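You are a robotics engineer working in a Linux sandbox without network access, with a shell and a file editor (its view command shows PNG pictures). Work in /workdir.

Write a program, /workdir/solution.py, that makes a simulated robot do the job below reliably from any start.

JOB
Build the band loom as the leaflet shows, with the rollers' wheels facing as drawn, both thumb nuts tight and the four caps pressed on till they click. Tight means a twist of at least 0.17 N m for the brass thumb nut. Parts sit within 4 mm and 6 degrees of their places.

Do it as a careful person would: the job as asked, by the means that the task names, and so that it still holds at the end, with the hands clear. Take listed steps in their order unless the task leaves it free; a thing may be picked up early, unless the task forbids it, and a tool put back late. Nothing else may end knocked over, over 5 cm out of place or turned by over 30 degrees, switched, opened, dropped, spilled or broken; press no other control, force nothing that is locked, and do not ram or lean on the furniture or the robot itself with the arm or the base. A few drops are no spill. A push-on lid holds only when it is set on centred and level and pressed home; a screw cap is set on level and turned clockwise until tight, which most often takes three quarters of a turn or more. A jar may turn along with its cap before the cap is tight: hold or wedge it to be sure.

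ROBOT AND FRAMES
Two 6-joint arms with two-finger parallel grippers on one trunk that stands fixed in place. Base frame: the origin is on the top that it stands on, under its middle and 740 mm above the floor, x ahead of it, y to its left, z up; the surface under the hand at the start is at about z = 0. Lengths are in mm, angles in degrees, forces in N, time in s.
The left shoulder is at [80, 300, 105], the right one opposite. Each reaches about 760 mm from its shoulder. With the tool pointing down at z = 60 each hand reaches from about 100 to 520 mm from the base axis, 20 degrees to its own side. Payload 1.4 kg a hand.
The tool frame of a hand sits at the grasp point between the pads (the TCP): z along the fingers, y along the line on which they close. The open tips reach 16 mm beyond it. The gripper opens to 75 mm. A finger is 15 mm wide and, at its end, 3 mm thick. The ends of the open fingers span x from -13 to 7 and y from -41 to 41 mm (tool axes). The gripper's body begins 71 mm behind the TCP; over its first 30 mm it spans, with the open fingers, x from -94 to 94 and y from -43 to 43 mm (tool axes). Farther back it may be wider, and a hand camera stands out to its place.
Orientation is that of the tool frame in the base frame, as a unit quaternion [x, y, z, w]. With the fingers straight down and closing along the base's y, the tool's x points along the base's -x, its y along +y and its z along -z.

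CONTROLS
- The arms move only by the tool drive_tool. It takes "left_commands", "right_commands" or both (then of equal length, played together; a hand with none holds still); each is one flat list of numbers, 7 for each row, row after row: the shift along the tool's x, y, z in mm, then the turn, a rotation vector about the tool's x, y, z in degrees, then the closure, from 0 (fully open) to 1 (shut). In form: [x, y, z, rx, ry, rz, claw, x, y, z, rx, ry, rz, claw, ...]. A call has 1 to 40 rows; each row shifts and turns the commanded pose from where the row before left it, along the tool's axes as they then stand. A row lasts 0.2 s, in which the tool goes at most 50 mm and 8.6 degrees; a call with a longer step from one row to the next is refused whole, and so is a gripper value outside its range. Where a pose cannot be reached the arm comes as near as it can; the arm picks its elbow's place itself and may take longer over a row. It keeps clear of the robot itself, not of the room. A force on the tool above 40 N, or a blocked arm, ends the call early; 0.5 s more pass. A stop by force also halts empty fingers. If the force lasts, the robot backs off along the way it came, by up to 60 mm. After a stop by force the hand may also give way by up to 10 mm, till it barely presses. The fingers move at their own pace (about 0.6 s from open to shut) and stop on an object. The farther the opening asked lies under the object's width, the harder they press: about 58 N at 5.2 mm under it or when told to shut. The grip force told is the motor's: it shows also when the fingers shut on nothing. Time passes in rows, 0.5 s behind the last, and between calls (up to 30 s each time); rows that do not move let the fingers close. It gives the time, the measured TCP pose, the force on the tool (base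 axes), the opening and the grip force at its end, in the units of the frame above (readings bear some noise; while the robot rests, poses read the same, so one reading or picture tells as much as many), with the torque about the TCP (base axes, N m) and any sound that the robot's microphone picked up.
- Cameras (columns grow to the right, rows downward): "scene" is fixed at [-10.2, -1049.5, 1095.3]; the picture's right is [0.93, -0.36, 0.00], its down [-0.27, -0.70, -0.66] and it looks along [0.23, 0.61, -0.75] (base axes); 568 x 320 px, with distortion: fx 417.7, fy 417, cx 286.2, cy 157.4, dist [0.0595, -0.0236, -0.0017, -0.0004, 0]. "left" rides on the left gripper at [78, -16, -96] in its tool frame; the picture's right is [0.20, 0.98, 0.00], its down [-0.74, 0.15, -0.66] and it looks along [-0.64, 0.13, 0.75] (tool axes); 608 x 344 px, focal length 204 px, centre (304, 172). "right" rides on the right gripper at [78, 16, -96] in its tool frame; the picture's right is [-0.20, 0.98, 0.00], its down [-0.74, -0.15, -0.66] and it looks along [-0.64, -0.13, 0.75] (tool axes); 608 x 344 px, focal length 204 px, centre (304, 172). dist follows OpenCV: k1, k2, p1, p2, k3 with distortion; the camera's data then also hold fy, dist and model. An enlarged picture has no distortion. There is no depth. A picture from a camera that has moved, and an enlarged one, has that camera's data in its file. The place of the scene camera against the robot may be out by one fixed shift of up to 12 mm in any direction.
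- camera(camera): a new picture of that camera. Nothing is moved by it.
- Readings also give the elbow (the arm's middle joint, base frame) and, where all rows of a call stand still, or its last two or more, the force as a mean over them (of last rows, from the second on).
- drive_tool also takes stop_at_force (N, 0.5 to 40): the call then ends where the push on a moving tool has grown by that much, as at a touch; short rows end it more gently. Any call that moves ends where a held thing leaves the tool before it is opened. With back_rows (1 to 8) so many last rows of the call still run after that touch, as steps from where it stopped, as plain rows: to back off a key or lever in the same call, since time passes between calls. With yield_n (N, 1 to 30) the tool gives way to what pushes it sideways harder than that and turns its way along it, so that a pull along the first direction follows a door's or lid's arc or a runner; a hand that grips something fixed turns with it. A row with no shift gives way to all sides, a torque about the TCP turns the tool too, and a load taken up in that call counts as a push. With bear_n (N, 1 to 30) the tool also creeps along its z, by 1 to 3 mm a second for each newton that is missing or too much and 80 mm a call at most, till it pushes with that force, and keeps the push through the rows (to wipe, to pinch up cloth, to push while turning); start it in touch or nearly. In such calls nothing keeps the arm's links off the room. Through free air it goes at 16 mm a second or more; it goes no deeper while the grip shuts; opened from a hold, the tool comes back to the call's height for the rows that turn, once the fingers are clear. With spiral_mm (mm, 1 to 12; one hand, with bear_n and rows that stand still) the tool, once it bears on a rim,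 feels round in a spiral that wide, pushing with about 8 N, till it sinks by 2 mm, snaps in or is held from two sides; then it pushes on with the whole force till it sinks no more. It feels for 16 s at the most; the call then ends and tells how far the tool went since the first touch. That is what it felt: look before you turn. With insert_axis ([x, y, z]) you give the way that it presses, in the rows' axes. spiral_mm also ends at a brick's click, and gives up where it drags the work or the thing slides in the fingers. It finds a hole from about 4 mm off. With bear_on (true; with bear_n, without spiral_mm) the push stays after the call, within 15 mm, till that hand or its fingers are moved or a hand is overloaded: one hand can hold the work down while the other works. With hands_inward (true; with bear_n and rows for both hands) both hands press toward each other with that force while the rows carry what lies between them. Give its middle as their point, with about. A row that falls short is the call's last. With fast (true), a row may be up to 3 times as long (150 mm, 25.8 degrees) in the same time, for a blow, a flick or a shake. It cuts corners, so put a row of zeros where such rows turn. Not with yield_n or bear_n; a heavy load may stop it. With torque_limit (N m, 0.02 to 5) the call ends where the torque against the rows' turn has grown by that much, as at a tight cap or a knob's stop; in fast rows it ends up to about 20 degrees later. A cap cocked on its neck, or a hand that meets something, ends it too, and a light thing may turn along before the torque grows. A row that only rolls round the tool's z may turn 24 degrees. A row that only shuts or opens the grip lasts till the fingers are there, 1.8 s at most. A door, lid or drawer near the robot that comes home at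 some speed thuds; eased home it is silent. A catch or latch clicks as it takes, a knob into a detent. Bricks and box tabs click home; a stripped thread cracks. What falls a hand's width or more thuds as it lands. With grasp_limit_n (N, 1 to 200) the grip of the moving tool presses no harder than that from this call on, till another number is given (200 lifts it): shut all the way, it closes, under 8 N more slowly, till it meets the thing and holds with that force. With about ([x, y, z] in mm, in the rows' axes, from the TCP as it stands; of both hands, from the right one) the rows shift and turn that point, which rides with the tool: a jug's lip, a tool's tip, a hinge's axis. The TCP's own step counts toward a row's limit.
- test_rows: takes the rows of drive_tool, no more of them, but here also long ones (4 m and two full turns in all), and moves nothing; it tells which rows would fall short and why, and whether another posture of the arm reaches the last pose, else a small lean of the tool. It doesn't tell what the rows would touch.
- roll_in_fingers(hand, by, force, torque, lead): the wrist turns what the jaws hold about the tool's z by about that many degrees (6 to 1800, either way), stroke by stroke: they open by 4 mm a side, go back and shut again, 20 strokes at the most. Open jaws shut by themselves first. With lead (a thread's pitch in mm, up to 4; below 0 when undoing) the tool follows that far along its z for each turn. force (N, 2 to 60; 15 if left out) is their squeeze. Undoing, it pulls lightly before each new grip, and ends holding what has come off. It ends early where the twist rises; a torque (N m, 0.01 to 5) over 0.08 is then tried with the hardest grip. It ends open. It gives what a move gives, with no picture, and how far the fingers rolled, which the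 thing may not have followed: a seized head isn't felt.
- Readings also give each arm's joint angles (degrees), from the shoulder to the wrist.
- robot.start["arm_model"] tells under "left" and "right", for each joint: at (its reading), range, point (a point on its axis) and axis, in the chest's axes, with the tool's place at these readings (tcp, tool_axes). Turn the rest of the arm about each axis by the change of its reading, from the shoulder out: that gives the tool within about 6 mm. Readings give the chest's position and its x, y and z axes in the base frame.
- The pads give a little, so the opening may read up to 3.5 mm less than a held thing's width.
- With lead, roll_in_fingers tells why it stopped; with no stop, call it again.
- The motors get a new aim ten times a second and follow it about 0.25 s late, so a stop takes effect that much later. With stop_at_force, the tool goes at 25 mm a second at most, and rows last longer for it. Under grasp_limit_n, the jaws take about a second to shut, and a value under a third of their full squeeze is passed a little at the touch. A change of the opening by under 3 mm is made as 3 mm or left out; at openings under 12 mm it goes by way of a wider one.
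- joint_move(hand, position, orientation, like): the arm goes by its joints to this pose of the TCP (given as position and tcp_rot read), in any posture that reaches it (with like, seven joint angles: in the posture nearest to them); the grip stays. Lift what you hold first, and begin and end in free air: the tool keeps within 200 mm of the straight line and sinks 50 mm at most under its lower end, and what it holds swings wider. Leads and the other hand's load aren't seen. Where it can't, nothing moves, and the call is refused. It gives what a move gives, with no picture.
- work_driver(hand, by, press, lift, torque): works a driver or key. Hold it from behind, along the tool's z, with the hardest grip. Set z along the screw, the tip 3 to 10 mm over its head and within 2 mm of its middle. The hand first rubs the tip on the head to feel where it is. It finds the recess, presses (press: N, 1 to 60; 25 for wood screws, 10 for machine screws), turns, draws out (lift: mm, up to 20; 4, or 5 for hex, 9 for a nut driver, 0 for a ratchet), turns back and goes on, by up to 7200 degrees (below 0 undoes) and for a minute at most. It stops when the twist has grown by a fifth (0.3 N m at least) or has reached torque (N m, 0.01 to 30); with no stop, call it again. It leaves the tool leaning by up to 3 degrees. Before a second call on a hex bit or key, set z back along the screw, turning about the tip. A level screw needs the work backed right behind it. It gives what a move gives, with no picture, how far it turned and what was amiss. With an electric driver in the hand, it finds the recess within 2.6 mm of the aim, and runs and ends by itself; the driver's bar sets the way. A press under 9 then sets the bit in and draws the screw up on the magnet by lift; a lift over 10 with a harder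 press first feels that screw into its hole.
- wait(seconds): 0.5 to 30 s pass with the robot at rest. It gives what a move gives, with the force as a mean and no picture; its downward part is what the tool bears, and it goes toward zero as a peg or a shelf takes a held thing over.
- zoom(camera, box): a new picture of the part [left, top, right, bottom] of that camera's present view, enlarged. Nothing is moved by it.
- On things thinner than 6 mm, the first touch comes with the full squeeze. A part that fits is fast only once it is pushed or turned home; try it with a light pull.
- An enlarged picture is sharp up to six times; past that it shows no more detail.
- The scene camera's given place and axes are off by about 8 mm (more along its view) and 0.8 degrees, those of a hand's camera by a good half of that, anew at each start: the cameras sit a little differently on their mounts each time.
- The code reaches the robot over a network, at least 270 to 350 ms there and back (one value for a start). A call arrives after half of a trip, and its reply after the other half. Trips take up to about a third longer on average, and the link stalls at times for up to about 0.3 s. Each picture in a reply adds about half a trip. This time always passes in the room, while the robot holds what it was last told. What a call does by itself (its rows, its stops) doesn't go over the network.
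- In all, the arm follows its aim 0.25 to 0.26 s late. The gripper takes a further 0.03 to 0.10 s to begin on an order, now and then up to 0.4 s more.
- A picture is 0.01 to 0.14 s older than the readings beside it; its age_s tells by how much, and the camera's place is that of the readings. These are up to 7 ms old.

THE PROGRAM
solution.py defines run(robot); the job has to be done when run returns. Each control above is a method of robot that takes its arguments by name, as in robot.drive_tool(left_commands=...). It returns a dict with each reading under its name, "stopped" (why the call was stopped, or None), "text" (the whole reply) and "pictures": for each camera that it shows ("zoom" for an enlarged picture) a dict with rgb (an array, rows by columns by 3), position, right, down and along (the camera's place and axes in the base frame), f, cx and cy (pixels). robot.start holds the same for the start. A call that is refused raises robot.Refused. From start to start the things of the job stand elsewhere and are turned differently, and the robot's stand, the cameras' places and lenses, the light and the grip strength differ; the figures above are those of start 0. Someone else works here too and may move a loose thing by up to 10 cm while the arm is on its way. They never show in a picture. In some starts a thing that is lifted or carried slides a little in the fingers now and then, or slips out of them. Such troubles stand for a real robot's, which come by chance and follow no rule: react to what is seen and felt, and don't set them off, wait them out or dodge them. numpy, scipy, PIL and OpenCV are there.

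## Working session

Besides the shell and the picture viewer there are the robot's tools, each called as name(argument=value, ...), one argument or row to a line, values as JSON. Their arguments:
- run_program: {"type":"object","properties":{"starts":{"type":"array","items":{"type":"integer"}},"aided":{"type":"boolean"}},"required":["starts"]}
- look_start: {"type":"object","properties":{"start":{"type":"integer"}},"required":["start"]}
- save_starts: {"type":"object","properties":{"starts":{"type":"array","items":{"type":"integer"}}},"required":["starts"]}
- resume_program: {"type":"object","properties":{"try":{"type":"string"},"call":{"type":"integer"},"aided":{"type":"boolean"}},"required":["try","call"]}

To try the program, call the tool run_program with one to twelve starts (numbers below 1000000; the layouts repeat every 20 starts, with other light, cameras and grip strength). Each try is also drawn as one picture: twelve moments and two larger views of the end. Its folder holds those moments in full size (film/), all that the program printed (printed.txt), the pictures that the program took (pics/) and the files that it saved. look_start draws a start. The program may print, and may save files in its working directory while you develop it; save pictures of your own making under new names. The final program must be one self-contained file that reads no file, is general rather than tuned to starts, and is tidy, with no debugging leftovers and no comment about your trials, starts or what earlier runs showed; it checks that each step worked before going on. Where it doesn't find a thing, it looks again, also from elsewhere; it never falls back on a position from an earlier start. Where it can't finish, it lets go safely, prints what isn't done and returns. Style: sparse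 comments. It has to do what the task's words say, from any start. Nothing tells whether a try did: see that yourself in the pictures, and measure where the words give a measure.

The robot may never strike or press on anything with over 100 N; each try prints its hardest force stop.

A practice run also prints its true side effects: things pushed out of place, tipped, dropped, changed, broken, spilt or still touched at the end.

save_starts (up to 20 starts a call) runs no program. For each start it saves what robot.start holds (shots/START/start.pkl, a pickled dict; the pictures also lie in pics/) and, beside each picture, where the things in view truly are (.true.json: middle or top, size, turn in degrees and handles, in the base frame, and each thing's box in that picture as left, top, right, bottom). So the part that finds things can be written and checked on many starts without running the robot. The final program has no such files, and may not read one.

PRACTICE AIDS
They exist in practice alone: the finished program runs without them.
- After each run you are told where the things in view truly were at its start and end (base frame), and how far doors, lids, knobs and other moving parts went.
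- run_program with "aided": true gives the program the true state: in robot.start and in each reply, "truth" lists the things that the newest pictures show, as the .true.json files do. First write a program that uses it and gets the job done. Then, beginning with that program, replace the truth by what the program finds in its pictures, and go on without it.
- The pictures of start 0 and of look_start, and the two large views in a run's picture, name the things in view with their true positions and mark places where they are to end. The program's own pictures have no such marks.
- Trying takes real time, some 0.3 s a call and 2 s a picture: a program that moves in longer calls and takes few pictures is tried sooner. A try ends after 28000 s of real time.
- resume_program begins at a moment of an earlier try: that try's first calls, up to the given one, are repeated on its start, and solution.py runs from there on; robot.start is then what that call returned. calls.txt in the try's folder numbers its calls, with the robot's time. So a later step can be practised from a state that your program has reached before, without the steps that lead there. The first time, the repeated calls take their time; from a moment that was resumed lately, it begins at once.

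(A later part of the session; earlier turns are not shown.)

```bash
cd /workdir && wc -l src/*.py dev/rt.py && cat src/a_geom.py src/c_parts.py
```

```text
  217 src/a_geom.py
  299 src/b_vision.py
  121 src/c_parts.py
  250 src/d_arm.py
  121 src/e_find.py
  261 src/f_shop.py
  127 src/g_plan.py
   82 src/h_job.py
   47 dev/rt.py
 1525 total
"""Builds the band loom with two arms, steering by the hand cameras. Units: mm, degrees, N."""
import functools
import itertools

import cv2
import numpy as np
from scipy.ndimage import gaussian_filter1d
from scipy.optimize import least_squares
from scipy.spatial import ConvexHull
from scipy.spatial.transform import Rotation

X, Y, Z = np.eye(3)
DOWN = np.diag([-1.0, 1.0, -1.0])


def rot(axis, degrees):
    return cv2.Rodrigues(np.asarray(axis, float) * np.radians(degrees))[0]


def rotvec(R):
    return Rotation.from_matrix(R[:3, :3]).as_rotvec(degrees=True)


def pose(p=(0, 0, 0), R=np.eye(3)):
    T = np.eye(4)
    T[:3, :3], T[:3, 3] = R, p
    return T


def flat(x, y, z, yaw):
    return pose((x, y, z), rot(Z, yaw))


def twist(v):
    return pose(v[:3], rot(v[3:6], 1))


def untwist(T):
    return np.r_[T[:3, 3], rotvec(T)]


def adjoint(T):
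    """Carries a twist from the frame T into its parent."""
    A = np.kron(np.eye(2), T[:3, :3])
    A[:3, 3:] = np.radians(np.cross(T[:3, 3], T[:3, :3].T).T)
    return A


def inv(T):
    return pose(-T[:3, :3].T @ T[:3, 3], T[:3, :3].T)


def apply(T, points):
    return np.asarray(points, float) @ T[:3, :3].T + T[:3, 3]


def shifted(T, d):
    return pose(T[:3, 3] + d, T[:3, :3])


def norm(v):
    return np.linalg.norm(v, axis=-1)


def wrap(a, period=360):
    return (a + period / 2) % period - period / 2


def yaw_of(T):
    return np.degrees(np.arctan2(T[1, 0], T[0, 0]))


def tilt_of(T):
    return np.degrees(np.arccos(np.clip(T[2, 2], -1, 1)))


def gap(A, B):
    return norm(A[:3, 3] - B[:3, 3]), norm(rotvec(A[:3, :3].T @ B[:3, :3]))


def blend(A, B, t):
    R = A[:3, :3] @ rot(rotvec(A[:3, :3].T @ B[:3, :3]), t)
    return pose(A[:3, 3] + t * (B[:3, 3] - A[:3, 3]), R)


class Chain:
    """Kinematics of one arm, with the link sizes taken from robot.start["arm_model"]."""

    def __init__(self, model, chest):
        T, points, axes = np.eye(4), [], []
        for i, zero in ((0, 0), (1, 0), (3, 90), (4, 90), (5, 90), (6, 0)):
            axis, point = T[:3, :3] @ model["axis"][i], apply(T, model["point"][i])
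            points.append(point + chest)
            axes.append(axis)
            R = rot(axis, zero - model["at"][i])
            T = pose(point - R @ point, R) @ T
        self.sign = np.sign(axes[0][2])
        self.foot = points[0] * (1, 1, 0)
        wrist = np.array([points[5][0], points[0][1], points[4][2]])
        joints = [self.foot, points[1], points[2], points[3], wrist, apply(T, model["tcp"]) + chest]
        self.links = np.diff(joints, axis=0) * (1, 0, 1)
        self.range = np.delete(np.array(model["range"], float), 2, axis=0)

    def frames(self, q):
        s = self.sign
        turns = [rot(Z, s * q[0]), rot(Y, q[1]), rot(Y, q[2] - 90), rot(Y, q[3] - 90),
                 rot(X, s * (90 - q[4])) @ rot(Z, -s * q[5])]
        R, points = np.eye(3), [self.foot]
        for turn, link in zip(turns, self.links):
            R = R @ turn
            points.append(points[-1] + R @ link)
        return np.array(points), pose(points[-1], R @ DOWN)

    def fk(self, q):
        return self.frames(q)[1]

    def jacobian(self, q):
        """Twist of the tool, in its own frame, for one degree of each joint."""
        back = inv(self.fk(q))
        return np.array([untwist(back @ self.fk(q + 0.01 * e)) for e in np.eye(6)]).T / 0.01

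    def ik(self, T):
        s, (shoulder, upper, fore, drop, tool) = self.sign, self.links
        R = T[:3, :3] @ DOWN
        wrist = T[:3, 3] - R @ tool - self.foot
        yaw = np.degrees(np.arctan2(wrist[1], wrist[0]))
        R = rot(Z, -yaw) @ R
        pitch = np.degrees(np.arctan2(R[0, 2], R[2, 2]))
        side = np.degrees(np.arcsin(np.clip(-R[1, 2], -1, 1)))
        roll = np.degrees(np.arctan2(R[1, 0], R[1, 1]))
        r, _, h = rot(Z, -yaw) @ wrist - rot(Y, pitch) @ drop - shoulder
        a, b, c = norm(upper), norm(fore), np.hypot(r, h)
        if not abs(a - b) + 1 < c < a + b - 0.01:
            return None
        lean = np.degrees(np.arctan2(r, h) - np.arccos((a * a + c * c - b * b) / (2 * a * c)))
        bend = np.degrees(np.arccos((c * c - a * a - b * b) / (2 * a * b)) + np.arctan2(fore[2], fore[0]))
        return np.array([s * yaw, lean, bend, pitch + 180 - lean - bend, 90 - s * side, -s * roll])

    def margin(self, q):
        """Degrees left to the nearest joint stop; the stretched elbow counts as one."""
        if q is None:
            return -90.0
        return min((q - self.range[:, 0]).min(), (self.range[:, 1] - q).min(), (q[2] - 25) / 2)


class Kinematics:
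    """Where a tool truly is at given joint readings: the chain, corrected by fitted errors.

    The errors are the foot's place, the joints' zeros, their play, their sag and the tool's seat."""
    USUAL = np.array([(0, 0, -8, 0, 0, 0), (0, -0.6, -0.3, 0, 0, 0), (-0.15, 0, -0.015, -0.01, -0.045, -0.035),
                      (0, 0.3, 0.4, 0.15, 0, 0), (0, 0, -2.5, 0, 0, 0)]).ravel()
    SPREAD = np.array([(15, 12, 6, 0.8, 0.8, 1), (2, 1, 1, 4, 3.5, 2), (0.03, 0.02, 0.02, 0.02, 0.03, 0.03),
                       (0.01, 0.4, 0.4, 0.3, 0.01, 0.01), (0.7, 0.7, 1.5, 0.2, 0.2, 0.2)]).ravel()

    def __init__(self, chain):
        self.chain = chain
        self.set(np.zeros(30))

    def set(self, x):
        self.x = x
        foot, self.zero, self.play, self.sag, seat = (self.USUAL + x * self.SPREAD).reshape(5, 6)
        self.foot, self.seat = pose(self.chain.foot) @ twist(foot) @ pose(-self.chain.foot), twist(seat)

    def levers(self, q):
        r = norm((self.chain.frames(q)[0] - self.chain.foot)[:, :2])
        return np.array([0, r[4] - r[1], r[4] - r[2], (r[4] + r[5]) / 2 - r[3], 0, 0]) / 300

    def true_angles(self, q, way):
        return q + self.zero + self.play * way + self.sag * self.levers(q)

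    def tool(self, q, way=0):
        return self.foot @ self.chain.fk(self.true_angles(q, way)) @ self.seat

    def angles(self, T, way=0):
        q = self.chain.ik(inv(self.foot) @ T @ inv(self.seat))
        return None if q is None else 2 * (q - self.zero) - self.true_angles(q - self.zero, way) + self.zero

    def slopes(self, q, way):
        """Twist of the tool, in its own frame, for one unit of each error."""
        J = self.chain.jacobian(self.true_angles(q, way))
        foot = adjoint(inv(self.tool(q, way)) @ pose(self.chain.foot))
        return np.c_[foot, J, J * way, J * self.levers(q), np.eye(6)] * self.SPREAD


class Calibration:
    """Fits both arms' errors and the place of the loom's base to all views of that base."""
    FLOOR = np.diag([0.3, 0.3, 0.3, 0.08, 0.08, 0.08]) ** 2

    def __init__(self, arms, base):
        self.arms, self.base, self.views, self.cov = arms, base, [], np.eye(63)

    def slopes(self, arm, q, way, in_tool):
        J = np.zeros((6, 63))
        k = 30 * self.arms.index(arm)
        J[:, k:k + 30] = adjoint(inv(in_tool)) @ arm.slopes(q, way)
        J[(0, 1, 5), (60, 61, 62)] = (-30, -30, -5)
        return J

    def doubt(self, arm, q, way):
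        """Covariance of the base's place as the tool would see it now."""
        J = self.slopes(arm, q, way, inv(arm.tool(q, way)) @ self.base)
        return J @ self.cov @ J.T + self.FLOOR

    def add(self, arm, q, way, in_tool, cov):
        self.views.append((arm, q, way, in_tool, np.linalg.inv(np.linalg.cholesky(0.5 * cov + self.FLOOR))))
        for _ in range(3 if len(self.views) < 16 else 1):
            H, g = np.eye(63), np.r_[self.arms[0].x, self.arms[1].x, 0, 0, 0]
            for arm, q, way, in_tool, W in self.views:
                J = W @ self.slopes(arm, q, way, in_tool)
                r = W @ untwist(inv(self.base) @ arm.tool(q, way) @ in_tool)
                weight = 1 / (1 + r @ r / 30) if len(self.views) > 15 else 1
                H, g = H + weight * J.T @ J, g + weight * J.T @ r
            self.cov = np.linalg.inv(H)
            step = -self.cov @ g
            for k, arm in enumerate(self.arms):
                arm.set(arm.x + step[30 * k:30 * k + 30])
            self.base = self.base @ flat(30 * step[60], 30 * step[61], 0, 5 * step[62])
ALONG_X, ALONG_Y = np.array([Y, Z, X]).T, np.array([X, Z, -Y]).T
DECK, BLOCK, STUD_TIP = 24.0, 64.0, 85.5
POST_SLOTS = [(x, y) for x in (-135, 135) for y in (46, -46)]
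STUDS = [(-66, 34), (-66, -34)]
CARD_SLOT, COMB_SLOT = (8, 0), (74, 0)
TRAY_FLOOR = 8.0
RACK_POSTS = [(x, y) for y in (-104, -39) for x in (41, -41)]


def block(x, y, z):
    return np.array(list(itertools.product(x, y, z)), float)


def base_shape():
    shape = Shape(4.0, 0.1).box(344.3, 132.2, 0, DECK).box(22, 100, DECK, BLOCK, (-66, 0))
    for at in POST_SLOTS:
        shape.opening(rectangle(50.7, 12.7) + at, DECK)
    for at in STUDS:
        shape.rod(2.9, BLOCK, STUD_TIP, at=at, rims=(False, True), bevel=0.6)
    return shape.opening(rectangle(59, 12.8) + CARD_SLOT, DECK).opening(rectangle(8.6, 90.6) + COMB_SLOT, DECK)


def tray_shape(width):
    x, y = width / 2, 145
    shape = Shape(6.0).prism(rectangle(2 * x, 2 * y), 0, 14, convex=False).opening(rectangle(2 * x - 8, 2 * y - 8), 14)
    shape.solid(block((4 - x, x - 4), (4 - y, y - 4), (0, TRAY_FLOOR)))
    for s in (1, -1):
        shape.solid(block((s * x - 4 * s, s * x), (-y, y), (0, 14))).solid(block((-x, x), (s * y - 4 * s, s * y), (0, 14)))
    return shape


def rails_shape():
    shape = Shape()
    for x, y, dx, dy in ((0, -104, 71, 12), (0, -39, 71, 12), (-35, 61, 36, 12), (49, 71, 10, 50)):
        shape.solid(block((x - dx, x + dx), (y - dy, y + dy), (0, 20)))
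    return shape


def cradles_shape():
    shape = Shape()
    for x, y in itertools.product((-36, 36), (-97, -5)):
        shape.solid(block((x - 12, x + 12), (y - 5, y + 5), (0, 31)))
    return shape


def post_shape():
    half = np.array([(25, -46), (25, 6), (18, 45.5), (7.5, 45.5), (5.5, 43.5), (5.5, 9), (2.9, 6)])
    shape = Shape(2.5, 0.2).prism(np.r_[half, half[::-1] * (-1, 1)], -6, 6, ALONG_Y, convex=False)
    for s in (1, -1):
        shape.solid([(s * x, y, z) for x, z in [*half[:6], (5.5, -46)] for y in (-6, 6)])
    return shape.solid(block((-6.5, 6.5), (-6, 6), (-46, 6)))


def roller_shape(wound):
    """The origin is the middle of the drum; the wheel is on the -y side."""
    shape = Shape(2.5).rod(17.7, 53.5, 67, ALONG_Y, bevel=1.2).rod(13, -39.5, 39.5, ALONG_Y, bevel=1.0)
    shape.rod(5, 39.5, 53.5, ALONG_Y, rims=(False, False)).rod(5, -57, -39.5, ALONG_Y, rims=(True, False), bevel=0.4)
    return shape.rod(15.9, -31.7, 31.7, ALONG_Y) if wound else shape


def cap_shape():
    outline = [(11, -10), (11, 10), (-11, 10), (-11, -10), (-6.3, -10), (-6.3, -1), (6.3, -1), (6.3, -10)]
    shape = Shape(1.5, 0.3).prism(np.array(outline), -16, 16, ALONG_X, convex=False)
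    for y, z in (((6.3, 11), (-10, 10)), ((-11, -6.3), (-10, 10)), ((-11, 11), (-1, 10))):
        shape.solid(block((-16, 16), y, z))
    return shape


def nut_shape():
    shape = Shape(2.0).rod(12.4, -1.3, 6.5, bevel=0.4).rod(6.5, -6.5, -1.3, rims=(True, False))
    return shape.opening(circle(3.4, 12), 6.5)


def bar_shape():
    shape = Shape(2.5, 0.2).box(22, 100, -6, 6)
    for y, frame in itertools.product((-34, 34), (np.eye(3), DOWN)):
        shape.opening(circle(3.75, 12) + (0, y), 6, frame)
    return shape


def comb_shape():
    return Shape(2.5, 0.1).box(8, 90, -39, 39)


def pack_shape():
    corner = np.array([(29, 24.5), (27.7, 27.7), (24.5, 29)])
    return Shape(2.5, 0.1).prism(np.concatenate([corner @ rot(Z, -90 * k)[:2, :2] for k in range(4)]), -6, 6, ALONG_Y)


def finger_edges(opening):
    shape = Shape(2.0)
    outer = np.array([(5.3, 3.35, 12), (5.7, 7.4, -12), (5.7, 23.3, -50.2)]) + Y * opening / 2
    inner = np.array([(-6.8, -0.4, 13.4), (-56.5, 2.6, -41.4)]) + Y * opening / 2
    for side in (1, -1):
        for line, out in ((outer[:2], side), (outer[1:], side), (inner, -side)):
            shape.line(*line * (1, side, 1), (0.6, 0, -0.8), (0.6, 0, -0.8), out * Y)
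    return shape


# Sections through a finger: z, the least x and the thickness.
FINGER = np.array([(15, -6, 3), (-12, -30, 7.5), (-52, -66, 25), (-71, -84, 25)])


@functools.lru_cache(200)
def gripper_shape(opening):
    shape = Shape().solid(block((-94, 8), (-43, 43), (-101, -68)))
    for s, k in itertools.product((1, -1), range(3)):
        shape.solid([(x, s * (opening / 2 + y), z) for z, back, thick in FINGER[k:k + 2] for x in (back, 6.5)
                     for y in (0, thick)])
    return shape


@functools.lru_cache(200)
def gripper_points(opening):
    points = [block(np.linspace(-94, 94, 9), np.linspace(-43, 43, 5), (-71,)),
              block((-94, 94), (-43, 0, 43), (-101, -130)), block((-94, -44, 6), (-45, 45), (-150, -190))]
    for z in (15, 8, 0, -10, -20, -31, -42, -54):
        back, thick = (np.interp(-z, -FINGER[:, 0], FINGER[:, k]) for k in (1, 2))
        ys = np.outer((1, -1), (opening / 2, opening / 2 + thick)).ravel()
        points.append(block(np.linspace(back, 7, 2 + int(-back / 9)), ys, (z,)))
    return np.concatenate(points)
```

```bash
cd /workdir && cat src/d_arm.py src/h_job.py dev/rt.py
```

```text
class Trouble(Exception):
    """A step did not work; the job looks again and tries anew."""


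class Stopped(Trouble):
    """The robot ended a move early."""


class View:
    """Pictures from one place of a hand's camera, the most enlarged first."""

    def __init__(self, hand, pictures):
        self.hand, self.pictures, self.q, self.way = hand, pictures, hand.q, hand.way
        self.gripper = gripper_shape(round(hand.opening))

    @property
    def camera(self):
        return self.hand.arm.tool(self.q, self.way) @ self.hand.mount

    def outline(self, picture, solids, T):
        """The pixels that these solids cover, at the pose T in the camera's frame."""
        mask = np.zeros(picture.size[::-1], np.uint8)
        for _, corners in solids:
            P = apply(T, corners)
            if (P[:, 2] > 5).sum() > 2:
                pixels = np.clip(picture.project(P[P[:, 2] > 5]), -1e4, 1e4)
                cv2.fillConvexPoly(mask, cv2.convexHull(np.rint(pixels * 8).astype(np.int32)), 1, shift=3)
        return mask

    def blind(self, picture):
        """The pixels that the gripper covers, and the picture's rim."""
        mask = self.outline(picture, self.gripper.solids, inv(self.hand.mount))
        mask[:2] = mask[-2:] = mask[:, :2] = mask[:, -2:] = 1
        return cv2.dilate(mask, np.ones((1 + 2 * int(picture.f / 90),) * 2)) > 0

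    def toned(self, picture, tone):
        """The pixels whose redness, blueness and brightness lie within these bounds."""
        rgb = cv2.GaussianBlur(picture.rgb, (0, 0), 0.7) / self.hand.white + 0.02
        values = np.log(np.dstack([rgb[..., ::2] / rgb[..., 1:2], rgb.max(2)]))
        return cv2.inRange(values, *np.transpose(tone).astype(float)) > 0

    def hidden(self, things=()):
        """A test for points in the camera's frame that the fingers or these things cover."""
        mount, camera = self.hand.mount, self.camera
        covers = [(self.gripper, mount, 1.5)] + [(shape, inv(T) @ camera, 1.5) for shape, T in things]
        return lambda P: np.any([shape.hides(T[:3, 3], apply(T, P), grow) for shape, T, grow in covers], axis=0)


class Hand:
    """One arm. It keeps track of the commanded joint angles and leads them by the joints' friction."""
    FRICTION = np.array([0.22, 0.55, 0.55, 0.28, 0.44, 0.37])

    def __init__(self, robot, name):
        start = robot.start
        self.robot, self.name, self.side = robot, name, 1 if name == "left" else -1
        self.chain = Chain(start["arm_model"][name], np.array(start["chest position"]))
        self.arm = Kinematics(self.chain)
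        self.q, self.way, self.friction = np.delete(start[name + "_joint angles"], 2), np.zeros(6), self.FRICTION
        self.read(start)
        self.cmd, self.synced, self.claw, self.load, self.in_tool = self.q, False, 0.0, None, None
        self.mount = self.told_mount = inv(self.chain.fk(self.q)) @ camera_pose(start["pictures"][name])
        self.white = np.ones(3)

    @property
    def tool(self):
        return self.arm.tool(self.q, self.way)

    def pass_through(self, q):
        self.way, self.q = np.clip(self.way + (q - self.q) / 0.15, -1, 1), q

    def read(self, reply):
        told = np.delete(reply[self.name + "_joint angles"], 2)
        q = self.chain.ik(pose(reply[self.name + "_position"], self.chain.fk(told)[:3, :3]))
        self.pass_through(told if q is None or abs(q - told).max() > 1 else q)
        self.opening, self.grip = reply[self.name + "_opening"], reply[self.name + "_grip_force"]
        self.force, self.torque = (np.array(reply[self.name + k]) for k in ("_wrist_force", "_ft_torque"))
        self.text = reply.get("text", "")

    def sync(self):
        """After an early stop the command is unknown: this sets it to the present place."""
        T = self.chain.fk(self.q)
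        try:
            self.read(self.robot.joint_move(hand=self.name, position=T[:3, 3].tolist(),
                                            orientation=Rotation.from_matrix(T[:3, :3]).as_quat().tolist(),
                                            like=np.insert(self.q, 2, 0).tolist()))
        except self.robot.Refused:
            return
        self.cmd, self.synced = self.chain.ik(T), True

    def send(self, commands, claws=None, **options):
        """Plays commanded joint angles, one set a row."""
        claws = [self.claw] * len(commands) if claws is None else claws
        for first in range(0, len(commands), 40):
            rows, T, batch = [], self.chain.fk(self.cmd), commands[first:first + 40]
            for q, claw in zip(batch, claws[first:]):
                step, T = inv(T) @ self.chain.fk(q), self.chain.fk(q)
                rows += [*untwist(step).round(4).tolist(), float(claw)]
            reply = self.robot.drive_tool(**{self.name + "_commands": rows}, **options)
            self.claw, lag = rows[-1], self.q
            for q in batch[:-1] if not reply["stopped"] else ():
                lag = np.clip(lag, q - self.friction, q + self.friction)
                self.pass_through(lag)
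            self.read(reply)
            self.cmd = batch[-1]
            if reply["stopped"] or "out of reach" in self.text:
                self.cmd, self.synced = self.q, False
                raise Stopped(reply["stopped"] or "out of reach")

    def rows(self, path, step, turn=7.0):
        """Joint angles along a path, no more than step mm and turn degrees apart."""
        rows = []
        for a, b in zip(path, path[1:]):
            poses = [self.chain.fk(a + (b - a) * t) for t in np.linspace(0, 1, 5)]
            far, angle = 4 * np.max([gap(A, B) for A, B in zip(poses, poses[1:])], axis=0)
            count = int(np.ceil(max(far / step, angle / turn, abs(b - a).max() / (1.3 * turn), 0.01)))
            rows += [a + (b - a) * (k + 1) / count for k in range(count)]
        return rows

    def led(self, rows):
        """The commands that make the joints follow these rows in spite of their friction."""
        commands, last, lead = [], self.q, np.clip(self.cmd - self.q, -self.friction, self.friction)
        for q in rows:
            moving = abs(q - last) > 0.04
            lead, last = np.where(moving, np.sign(q - last) * self.friction, lead), np.where(moving, q, last)
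            commands.append(last + lead)
        return commands

    def follow(self, path, step=36.0, opening=None, still=0, **options):
        commands = self.led(self.rows([self.q, *path], step, 6.0))
        if opening is not None:
            self.claw = 1 - opening / 75
        self.send(commands + commands[-1:] * still, **options)

    def angles(self, T):
        q = self.arm.angles(T, self.way)
        if self.chain.margin(q) < -3:
            raise Trouble("out of reach")
        return self.arm.angles(T, np.clip(self.way + (q - self.q) / 0.15, -1, 1))

    def line(self, T, step=12.0, **options):
        """Moves the true tool straight to T."""
        start = self.tool
        count = int(np.ceil(max(gap(start, T)[0] / min(step, 20), gap(start, T)[1] / 5, 0.01)))
        self.follow([self.angles(blend(start, T, (k + 1) / count)) for k in range(count)], step * 1.3, **options)

    def settle(self, T, mm=0.6, degrees=0.4, tries=4):
        """Corrects the free tool till it rests at T."""
        for _ in range(tries):
            far, angle = gap(self.tool, T)
            if far < mm and angle < degrees:
                return True
            goal = self.angles(T)
            wrist = np.r_[0, 0, 0, (abs(goal - self.q) < degrees / 3)[3:]].astype(bool)
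            goal = np.where(wrist, self.q, goal)
            J = self.chain.jacobian(goal)[:3, :3]
            goal[:3] += np.linalg.solve(J, (inv(self.arm.tool(goal, self.way)) @ T)[:3, 3] * wrist.any())
            error, lag = goal - self.q, self.cmd - self.q
            seen = np.clip(abs(lag), 0.6 * self.FRICTION, 2.2 * self.FRICTION)
            lead = np.sign(error) * np.where(lag * error > 0, seen, np.minimum(seen, self.FRICTION))
            q = np.where(abs(error) > 0.025, goal + lead, self.q + 0.8 * lag)
            self.send(self.rows([self.cmd, q], 12) + [q])
        return gap(self.tool, T)[0] < mm

    def set_opening(self, opening, force=None):
        self.claw = float(np.clip(1 - opening / 75, 0, 1))
        self.send([self.cmd], **({} if force is None else {"grasp_limit_n": force}))

    def look(self, points=None, wide=True):
        """Takes the whole picture, an enlarged one round these points, or both."""
        data = []
        if points is not None:
            P = apply(inv(self.tool @ self.mount), points)
            pixels = P[:, :2] / np.maximum(P[:, 2:], 10) * FOCAL + PICTURE / 2
            low, high = np.clip(pixels.min(0), 0, PICTURE), np.clip(pixels.max(0), 0, PICTURE)
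            size = PICTURE * np.clip(((high - low + 16) / PICTURE).max(), 0.2, 1)
            corner = np.clip((low + high - size) / 2, 0, PICTURE - size)
            if size[0] < 0.8 * PICTURE[0]:
                box = [int(v) for v in (*corner, *(corner + size))]
                data.append(self.robot.zoom(camera=self.name, box=box)["pictures"]["zoom"])
        if wide or not data:
            data.append(self.robot.camera(camera=self.name)["pictures"][self.name])
        q = self.chain.ik(camera_pose(data[-1]) @ inv(self.told_mount))
        if q is not None and abs(q - self.q).max() < 1:
            self.pass_through(q)
        return View(self, [Picture(d) for d in data])

    def fit_mount(self):
        """Finds how the camera truly sits, from the outline of the open fingers."""
        view = self.look(apply(self.tool, block((6,), (-55, 55), (15, -40))))
        spread = adjoint(self.told_mount) @ np.diag([2.5, 2.7, 5, 0.3, 0.3, 0.3])
        fit = Fit(view.pictures, finger_edges(self.opening), inv(self.told_mount), spread)
        if fit.score > 0.6:
            self.mount = inv(fit.pose)
        return fit.score > 0.6


class Obstacles:
    """Convex solids in the world, and the clearance that an arm has from them."""

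    def __init__(self, things):
        planes, boxes = [], []
        for shape, T in things:
            for faces, corners in shape.solids:
                normal, corners = faces[:, :3] @ T[:3, :3].T, apply(T, corners)
                planes.append(np.c_[normal, faces[:, 3] - normal @ T[:3, 3]])
                boxes.append((corners.min(0), corners.max(0)))
        self.planes, self.boxes = planes, np.array(boxes)

    def distance(self, points, limit=25.0, table=True):
        least = min(limit, points[:, 2].min()) if table else limit
        near = (self.boxes[:, 0] < points.max(0) + limit) & (self.boxes[:, 1] > points.min(0) - limit)
        for k in np.flatnonzero(near.all(1)):
            outside = np.maximum(self.boxes[k, 0] - points, points - self.boxes[k, 1]).max(1)
            close = outside < least
            if close.any():
                faces = (points[close] @ self.planes[k][:, :3].T + self.planes[k][:, 3]).max(1)
                least = min(least, np.maximum(faces, outside[close]).min())
        return least

    def clearance(self, hand, q, points):
        """points ride with the tool; the forearm and wrist are added as a row of balls."""
        joints, T = hand.chain.frames(q + hand.arm.zero)
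        joints = apply(hand.arm.foot, joints)
        balls = np.r_[np.linspace(joints[2], joints[3], 5), joints[4:5]]
        return min(self.distance(apply(hand.arm.foot @ T @ hand.arm.seat, points)), self.distance(balls, 70) - 45)

    def along(self, hand, path, points, wanted):
        """By how much a path falls short of the wanted clearance, which narrows toward tight ends."""
        rows = [path[0]] + hand.rows(path, 14, 4)
        ends = [self.clearance(hand, q, points) - 1.5 for q in (path[0], path[-1])]
        worst = 0.0
        for k in sorted(range(len(rows)), key=lambda k: k % 4):
            need = min(wanted, ends[0] + 2 * k, ends[1] + 2 * (len(rows) - 1 - k))
            worst = max(worst, need - self.clearance(hand, rows[k], points))
            if worst > wanted:
                break
        return worst

    def route(self, hand, start, goal, points, wanted=16.0):
        """A joint path that leans the arm back, and so lifts the hand, as far as needed."""
        back, best = np.eye(6)[1], (np.inf, None)
        for a, b in sorted(itertools.product((0, 6, 13, 22, 34), repeat=2), key=lambda ab: sum(ab) + 0.1 * max(ab)):
            path = [start] + [start - a * back] * (a > 0) + [goal - b * back] * (b > 0) + [goal]
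            short = self.along(hand, path, points, wanted)
            if short <= 0:
                return path
            best = min(best, (short, path), key=lambda v: v[0])
        if best[0] > wanted - 6:
            raise Trouble("no free way")
        return best[1]
def backed(T, distance):
    return T @ pose(-distance * Z)


class Builder(Workshop):
    """Picks parts up and brings them to their places."""

    def sight_part(self, hand, part, shift, turn):
        """Corrects the pose of a part that lies before the hand; False if it isn't there."""
        kind, T = part.kind, part.pose
        view = hand.look(apply(T, kind.shape.corners()) + shift * np.sign(kind.shape.corners()))
        covers = self.things(part)
        fit = Fit(view.pictures, kind.shape, inv(view.camera) @ T, resting_spread(T, shift, turn, 2, 0.6), view.hidden(covers))
        colour, _ = colour_match(view, kind, fit.pose)
        log("part", kind.name, round(fit.score, 2), fit.count, round(colour, 2), untwist(inv(T) @ view.camera @ fit.pose), show=(view, fit))
        if fit.score < 0.6 or colour < 0.4:
            return False
        part.pose = view.camera @ fit.pose
        return True

    def sight_load(self, view, slack=1.0):
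        """Measures how the held part sits in the fingers."""
        hand = view.hand
        spread = adjoint(inv(hand.in_tool)) @ np.diag([2.5 * slack, 0.5, 2.5 * slack, 0.7, 3 * slack, 0.7])
        fit = Fit(view.pictures, hand.load.kind.shape, inv(hand.mount) @ hand.in_tool, spread, view.hidden(self.things()))
        log("load", round(fit.score, 2), fit.count, untwist(hand.mount @ fit.pose @ inv(hand.in_tool)), show=(view, fit))
        if fit.score > 0.55:
            hand.in_tool = hand.mount @ fit.pose
        return fit.score > 0.55

    def load_points(self, hand):
        return apply(hand.tool @ hand.in_tool, hand.load.kind.shape.corners())

    def pick(self, part, grip):
        hand = grip.hand
        self.park(self.hands[hand is self.left])
        self.travel(hand, hand.angles(backed(part.pose @ grip.pose, grip.stand_off)), 75)
        if not self.sight_part(hand, part, 5, 4):
            raise Trouble("the part is not where it was")
        hand.line(backed(part.pose @ grip.pose, grip.stand_off - 15))
        self.sight_part(hand, part, 2, 2)
        T = part.pose @ grip.pose
        hand.line(backed(T, grip.stand_off - 18), opening=grip.opening)
        hand.line(backed(T, 1.5))
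        log("arrived", untwist(inv(T) @ hand.tool))
        hand.settle(T)
        log("settled", untwist(inv(T) @ hand.tool))
        hand.set_opening(0)
        log("shut", hand.opening, hand.grip, untwist(inv(T) @ hand.tool))
        in_tool = inv(hand.tool) @ part.pose
        centred = inv(grip.pose)
        hand.load, hand.in_tool = part, shifted(centred, (in_tool - centred)[:3, 3] * (1, 0, 1))
        hand.line(shifted(hand.tool, 40 * Z))
        self.sight_load(hand.look(self.load_points(hand)))

    def aim(self, hand, goal):
        """Looks at the base and the held part together; gives the tool's pose that puts the part at the goal."""
        around = apply(self.base @ goal, block((-45, 45), (-45, 45), (DECK - goal[2, 3],)))
        view = hand.look(np.r_[self.load_points(hand), around])
        self.sight_load(view, 0.5)
        base = self.sight_base(view, self.things()[1:] + [(hand.load.kind.shape, hand.tool @ hand.in_tool)])
        if base is None:
            raise Trouble("the base is out of sight")
        log("off", untwist(inv(base @ goal) @ hand.tool @ hand.in_tool))
        return base @ goal @ inv(hand.in_tool)

    def hover(self, hand, goal, entry):
        """Brings the held part just over the place where it begins to go in."""
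        self.travel(hand, hand.angles(shifted(self.base @ goal @ inv(hand.in_tool), (entry + 25) * Z)))
        T = self.aim(hand, goal)
        hand.line(shifted(T, (entry + 5) * Z))
        for _ in range(3):
            hand.settle(shifted(T, (entry + 4) * Z), 0.4, 0.3)
            T = self.aim(hand, goal)
            if norm((T - hand.tool)[:2, 3]) < 0.5:
                break
        return T

    def release(self, hand, grip):
        hand.load = None
        hand.set_opening(grip.opening)
        hand.line(backed(hand.tool, grip.stand_off))
# runtime helpers for dev solutions
import sys,os,glob,pickle,time,types,copyreg; sys.path.insert(0,'/workdir/dev')
import devlog, numpy as np, cv2
np.set_printoptions(precision=2,suppress=True,linewidth=170)
def source(names=None):
    return '\n\n'.join(open(f).read() for f in sorted(glob.glob('/workdir/src/*.py')) if names is None or os.path.basename(f)[0] in names)
_log=[None,0,None]
def log(*a,show=None):
    if _log[0] is None: _log[0]=open('log.txt','w')
    n=_log[2].n if _log[2] else 0
    print(n,*[round(float(v),2) if isinstance(v,(float,np.floating)) else v for v in a],file=_log[0],flush=True)
    if show:
        view,fit=show; os.makedirs('fits',exist_ok=True); name='fits/%04d.jpg'%n
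        if _log[1] is None or _log[1]==0 or _log[1][0] is not view: _log[1]=(view,[np.ascontiguousarray(p.rgb[:,:,::-1]).astype('u1') for p in view.pictures],0)
        for p,im in zip(view.pictures,_log[1][1]):
            e=fit.shape.seen_from(inv(fit.pose)[:3,3]); P=apply(fit.pose,e[:,0]); ok=P[:,2]>10
            if fit.hidden and len(P): ok&=~fit.hidden(P)
            for u,v in p.project(P[ok]):
                if abs(u)<1e4 and abs(v)<1e4: cv2.circle(im,(int(round(u*16)),int(round(v*16))),13,(255,0,0) if fit.shape is BASE else (0,0,255),-1,cv2.LINE_AA,4)
        cv2.imwrite(name,np.hstack([cv2.resize(i,(608,344)) for i in _log[1][1]]),[1,92])
built=types.ModuleType('built'); sys.modules['built']=built; built.log=log
exec(compile(source(),'built','exec'),built.__dict__)
globals().update({k:v for k,v in built.__dict__.items() if not k.startswith('__')})
def _kind(name): return {k.name:k for k in STOCK}[name]
_kind.__module__='built'; _kind.__qualname__='_kind'; built._kind=_kind
copyreg.pickle(Kind,lambda k:(_kind,(k.name,)))
def wrap_robot(robot,first=0):
    _log[2]=devlog.Logged(robot,first); return _log[2]
def checkpoint(job,name,**extra):
    r=job.left.robot; views=job.views; job.views=[]
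    for h in job.hands: h.robot=None
    pickle.dump((r.n,job,extra),open(name+'.pkl','wb')); log('checkpoint',name)
    for h in job.hands: h.robot=r
    job.views=views
def restore(robot,path):
    n,job,extra=pickle.load(open('/workdir/runs/'+path+'.pkl','rb')); r=wrap_robot(robot,n)
    for h in job.hands: h.robot=r
    return r,job,extra
def off(hand,T): return untwist(inv(T@hand.in_tool)@hand.tool@hand.in_tool)
def spiral(hand,n=15,mm=3):
    try: hand.send([hand.cmd]*3,bear_n=n,spiral_mm=mm,insert_axis=(hand.tool[:3,:3].T@-Z).round(4).tolist())
    except Stopped as e: log('stopped',e)
    log('  text',[l for l in hand.text.split('\n') if not l.startswith(('left','right_','right j','chest'))])
    hand.synced=False
def wiggle(hand,T,depth,radius,rows=16,per=8,yaw=0):
    cmds=[hand.arm.angles(shifted(T,np.r_[radius*min(1,(k+1)/4,(rows-1-k)/4)*circle(1,per)[k%per],-depth])@pose(R=rot(T[2,:3],yaw*np.sin(k*1.3)*(k<rows-2)))) for k in range(rows)]
    hand.send(hand.rows([hand.cmd,cmds[0]],12)+cmds[1:])
```

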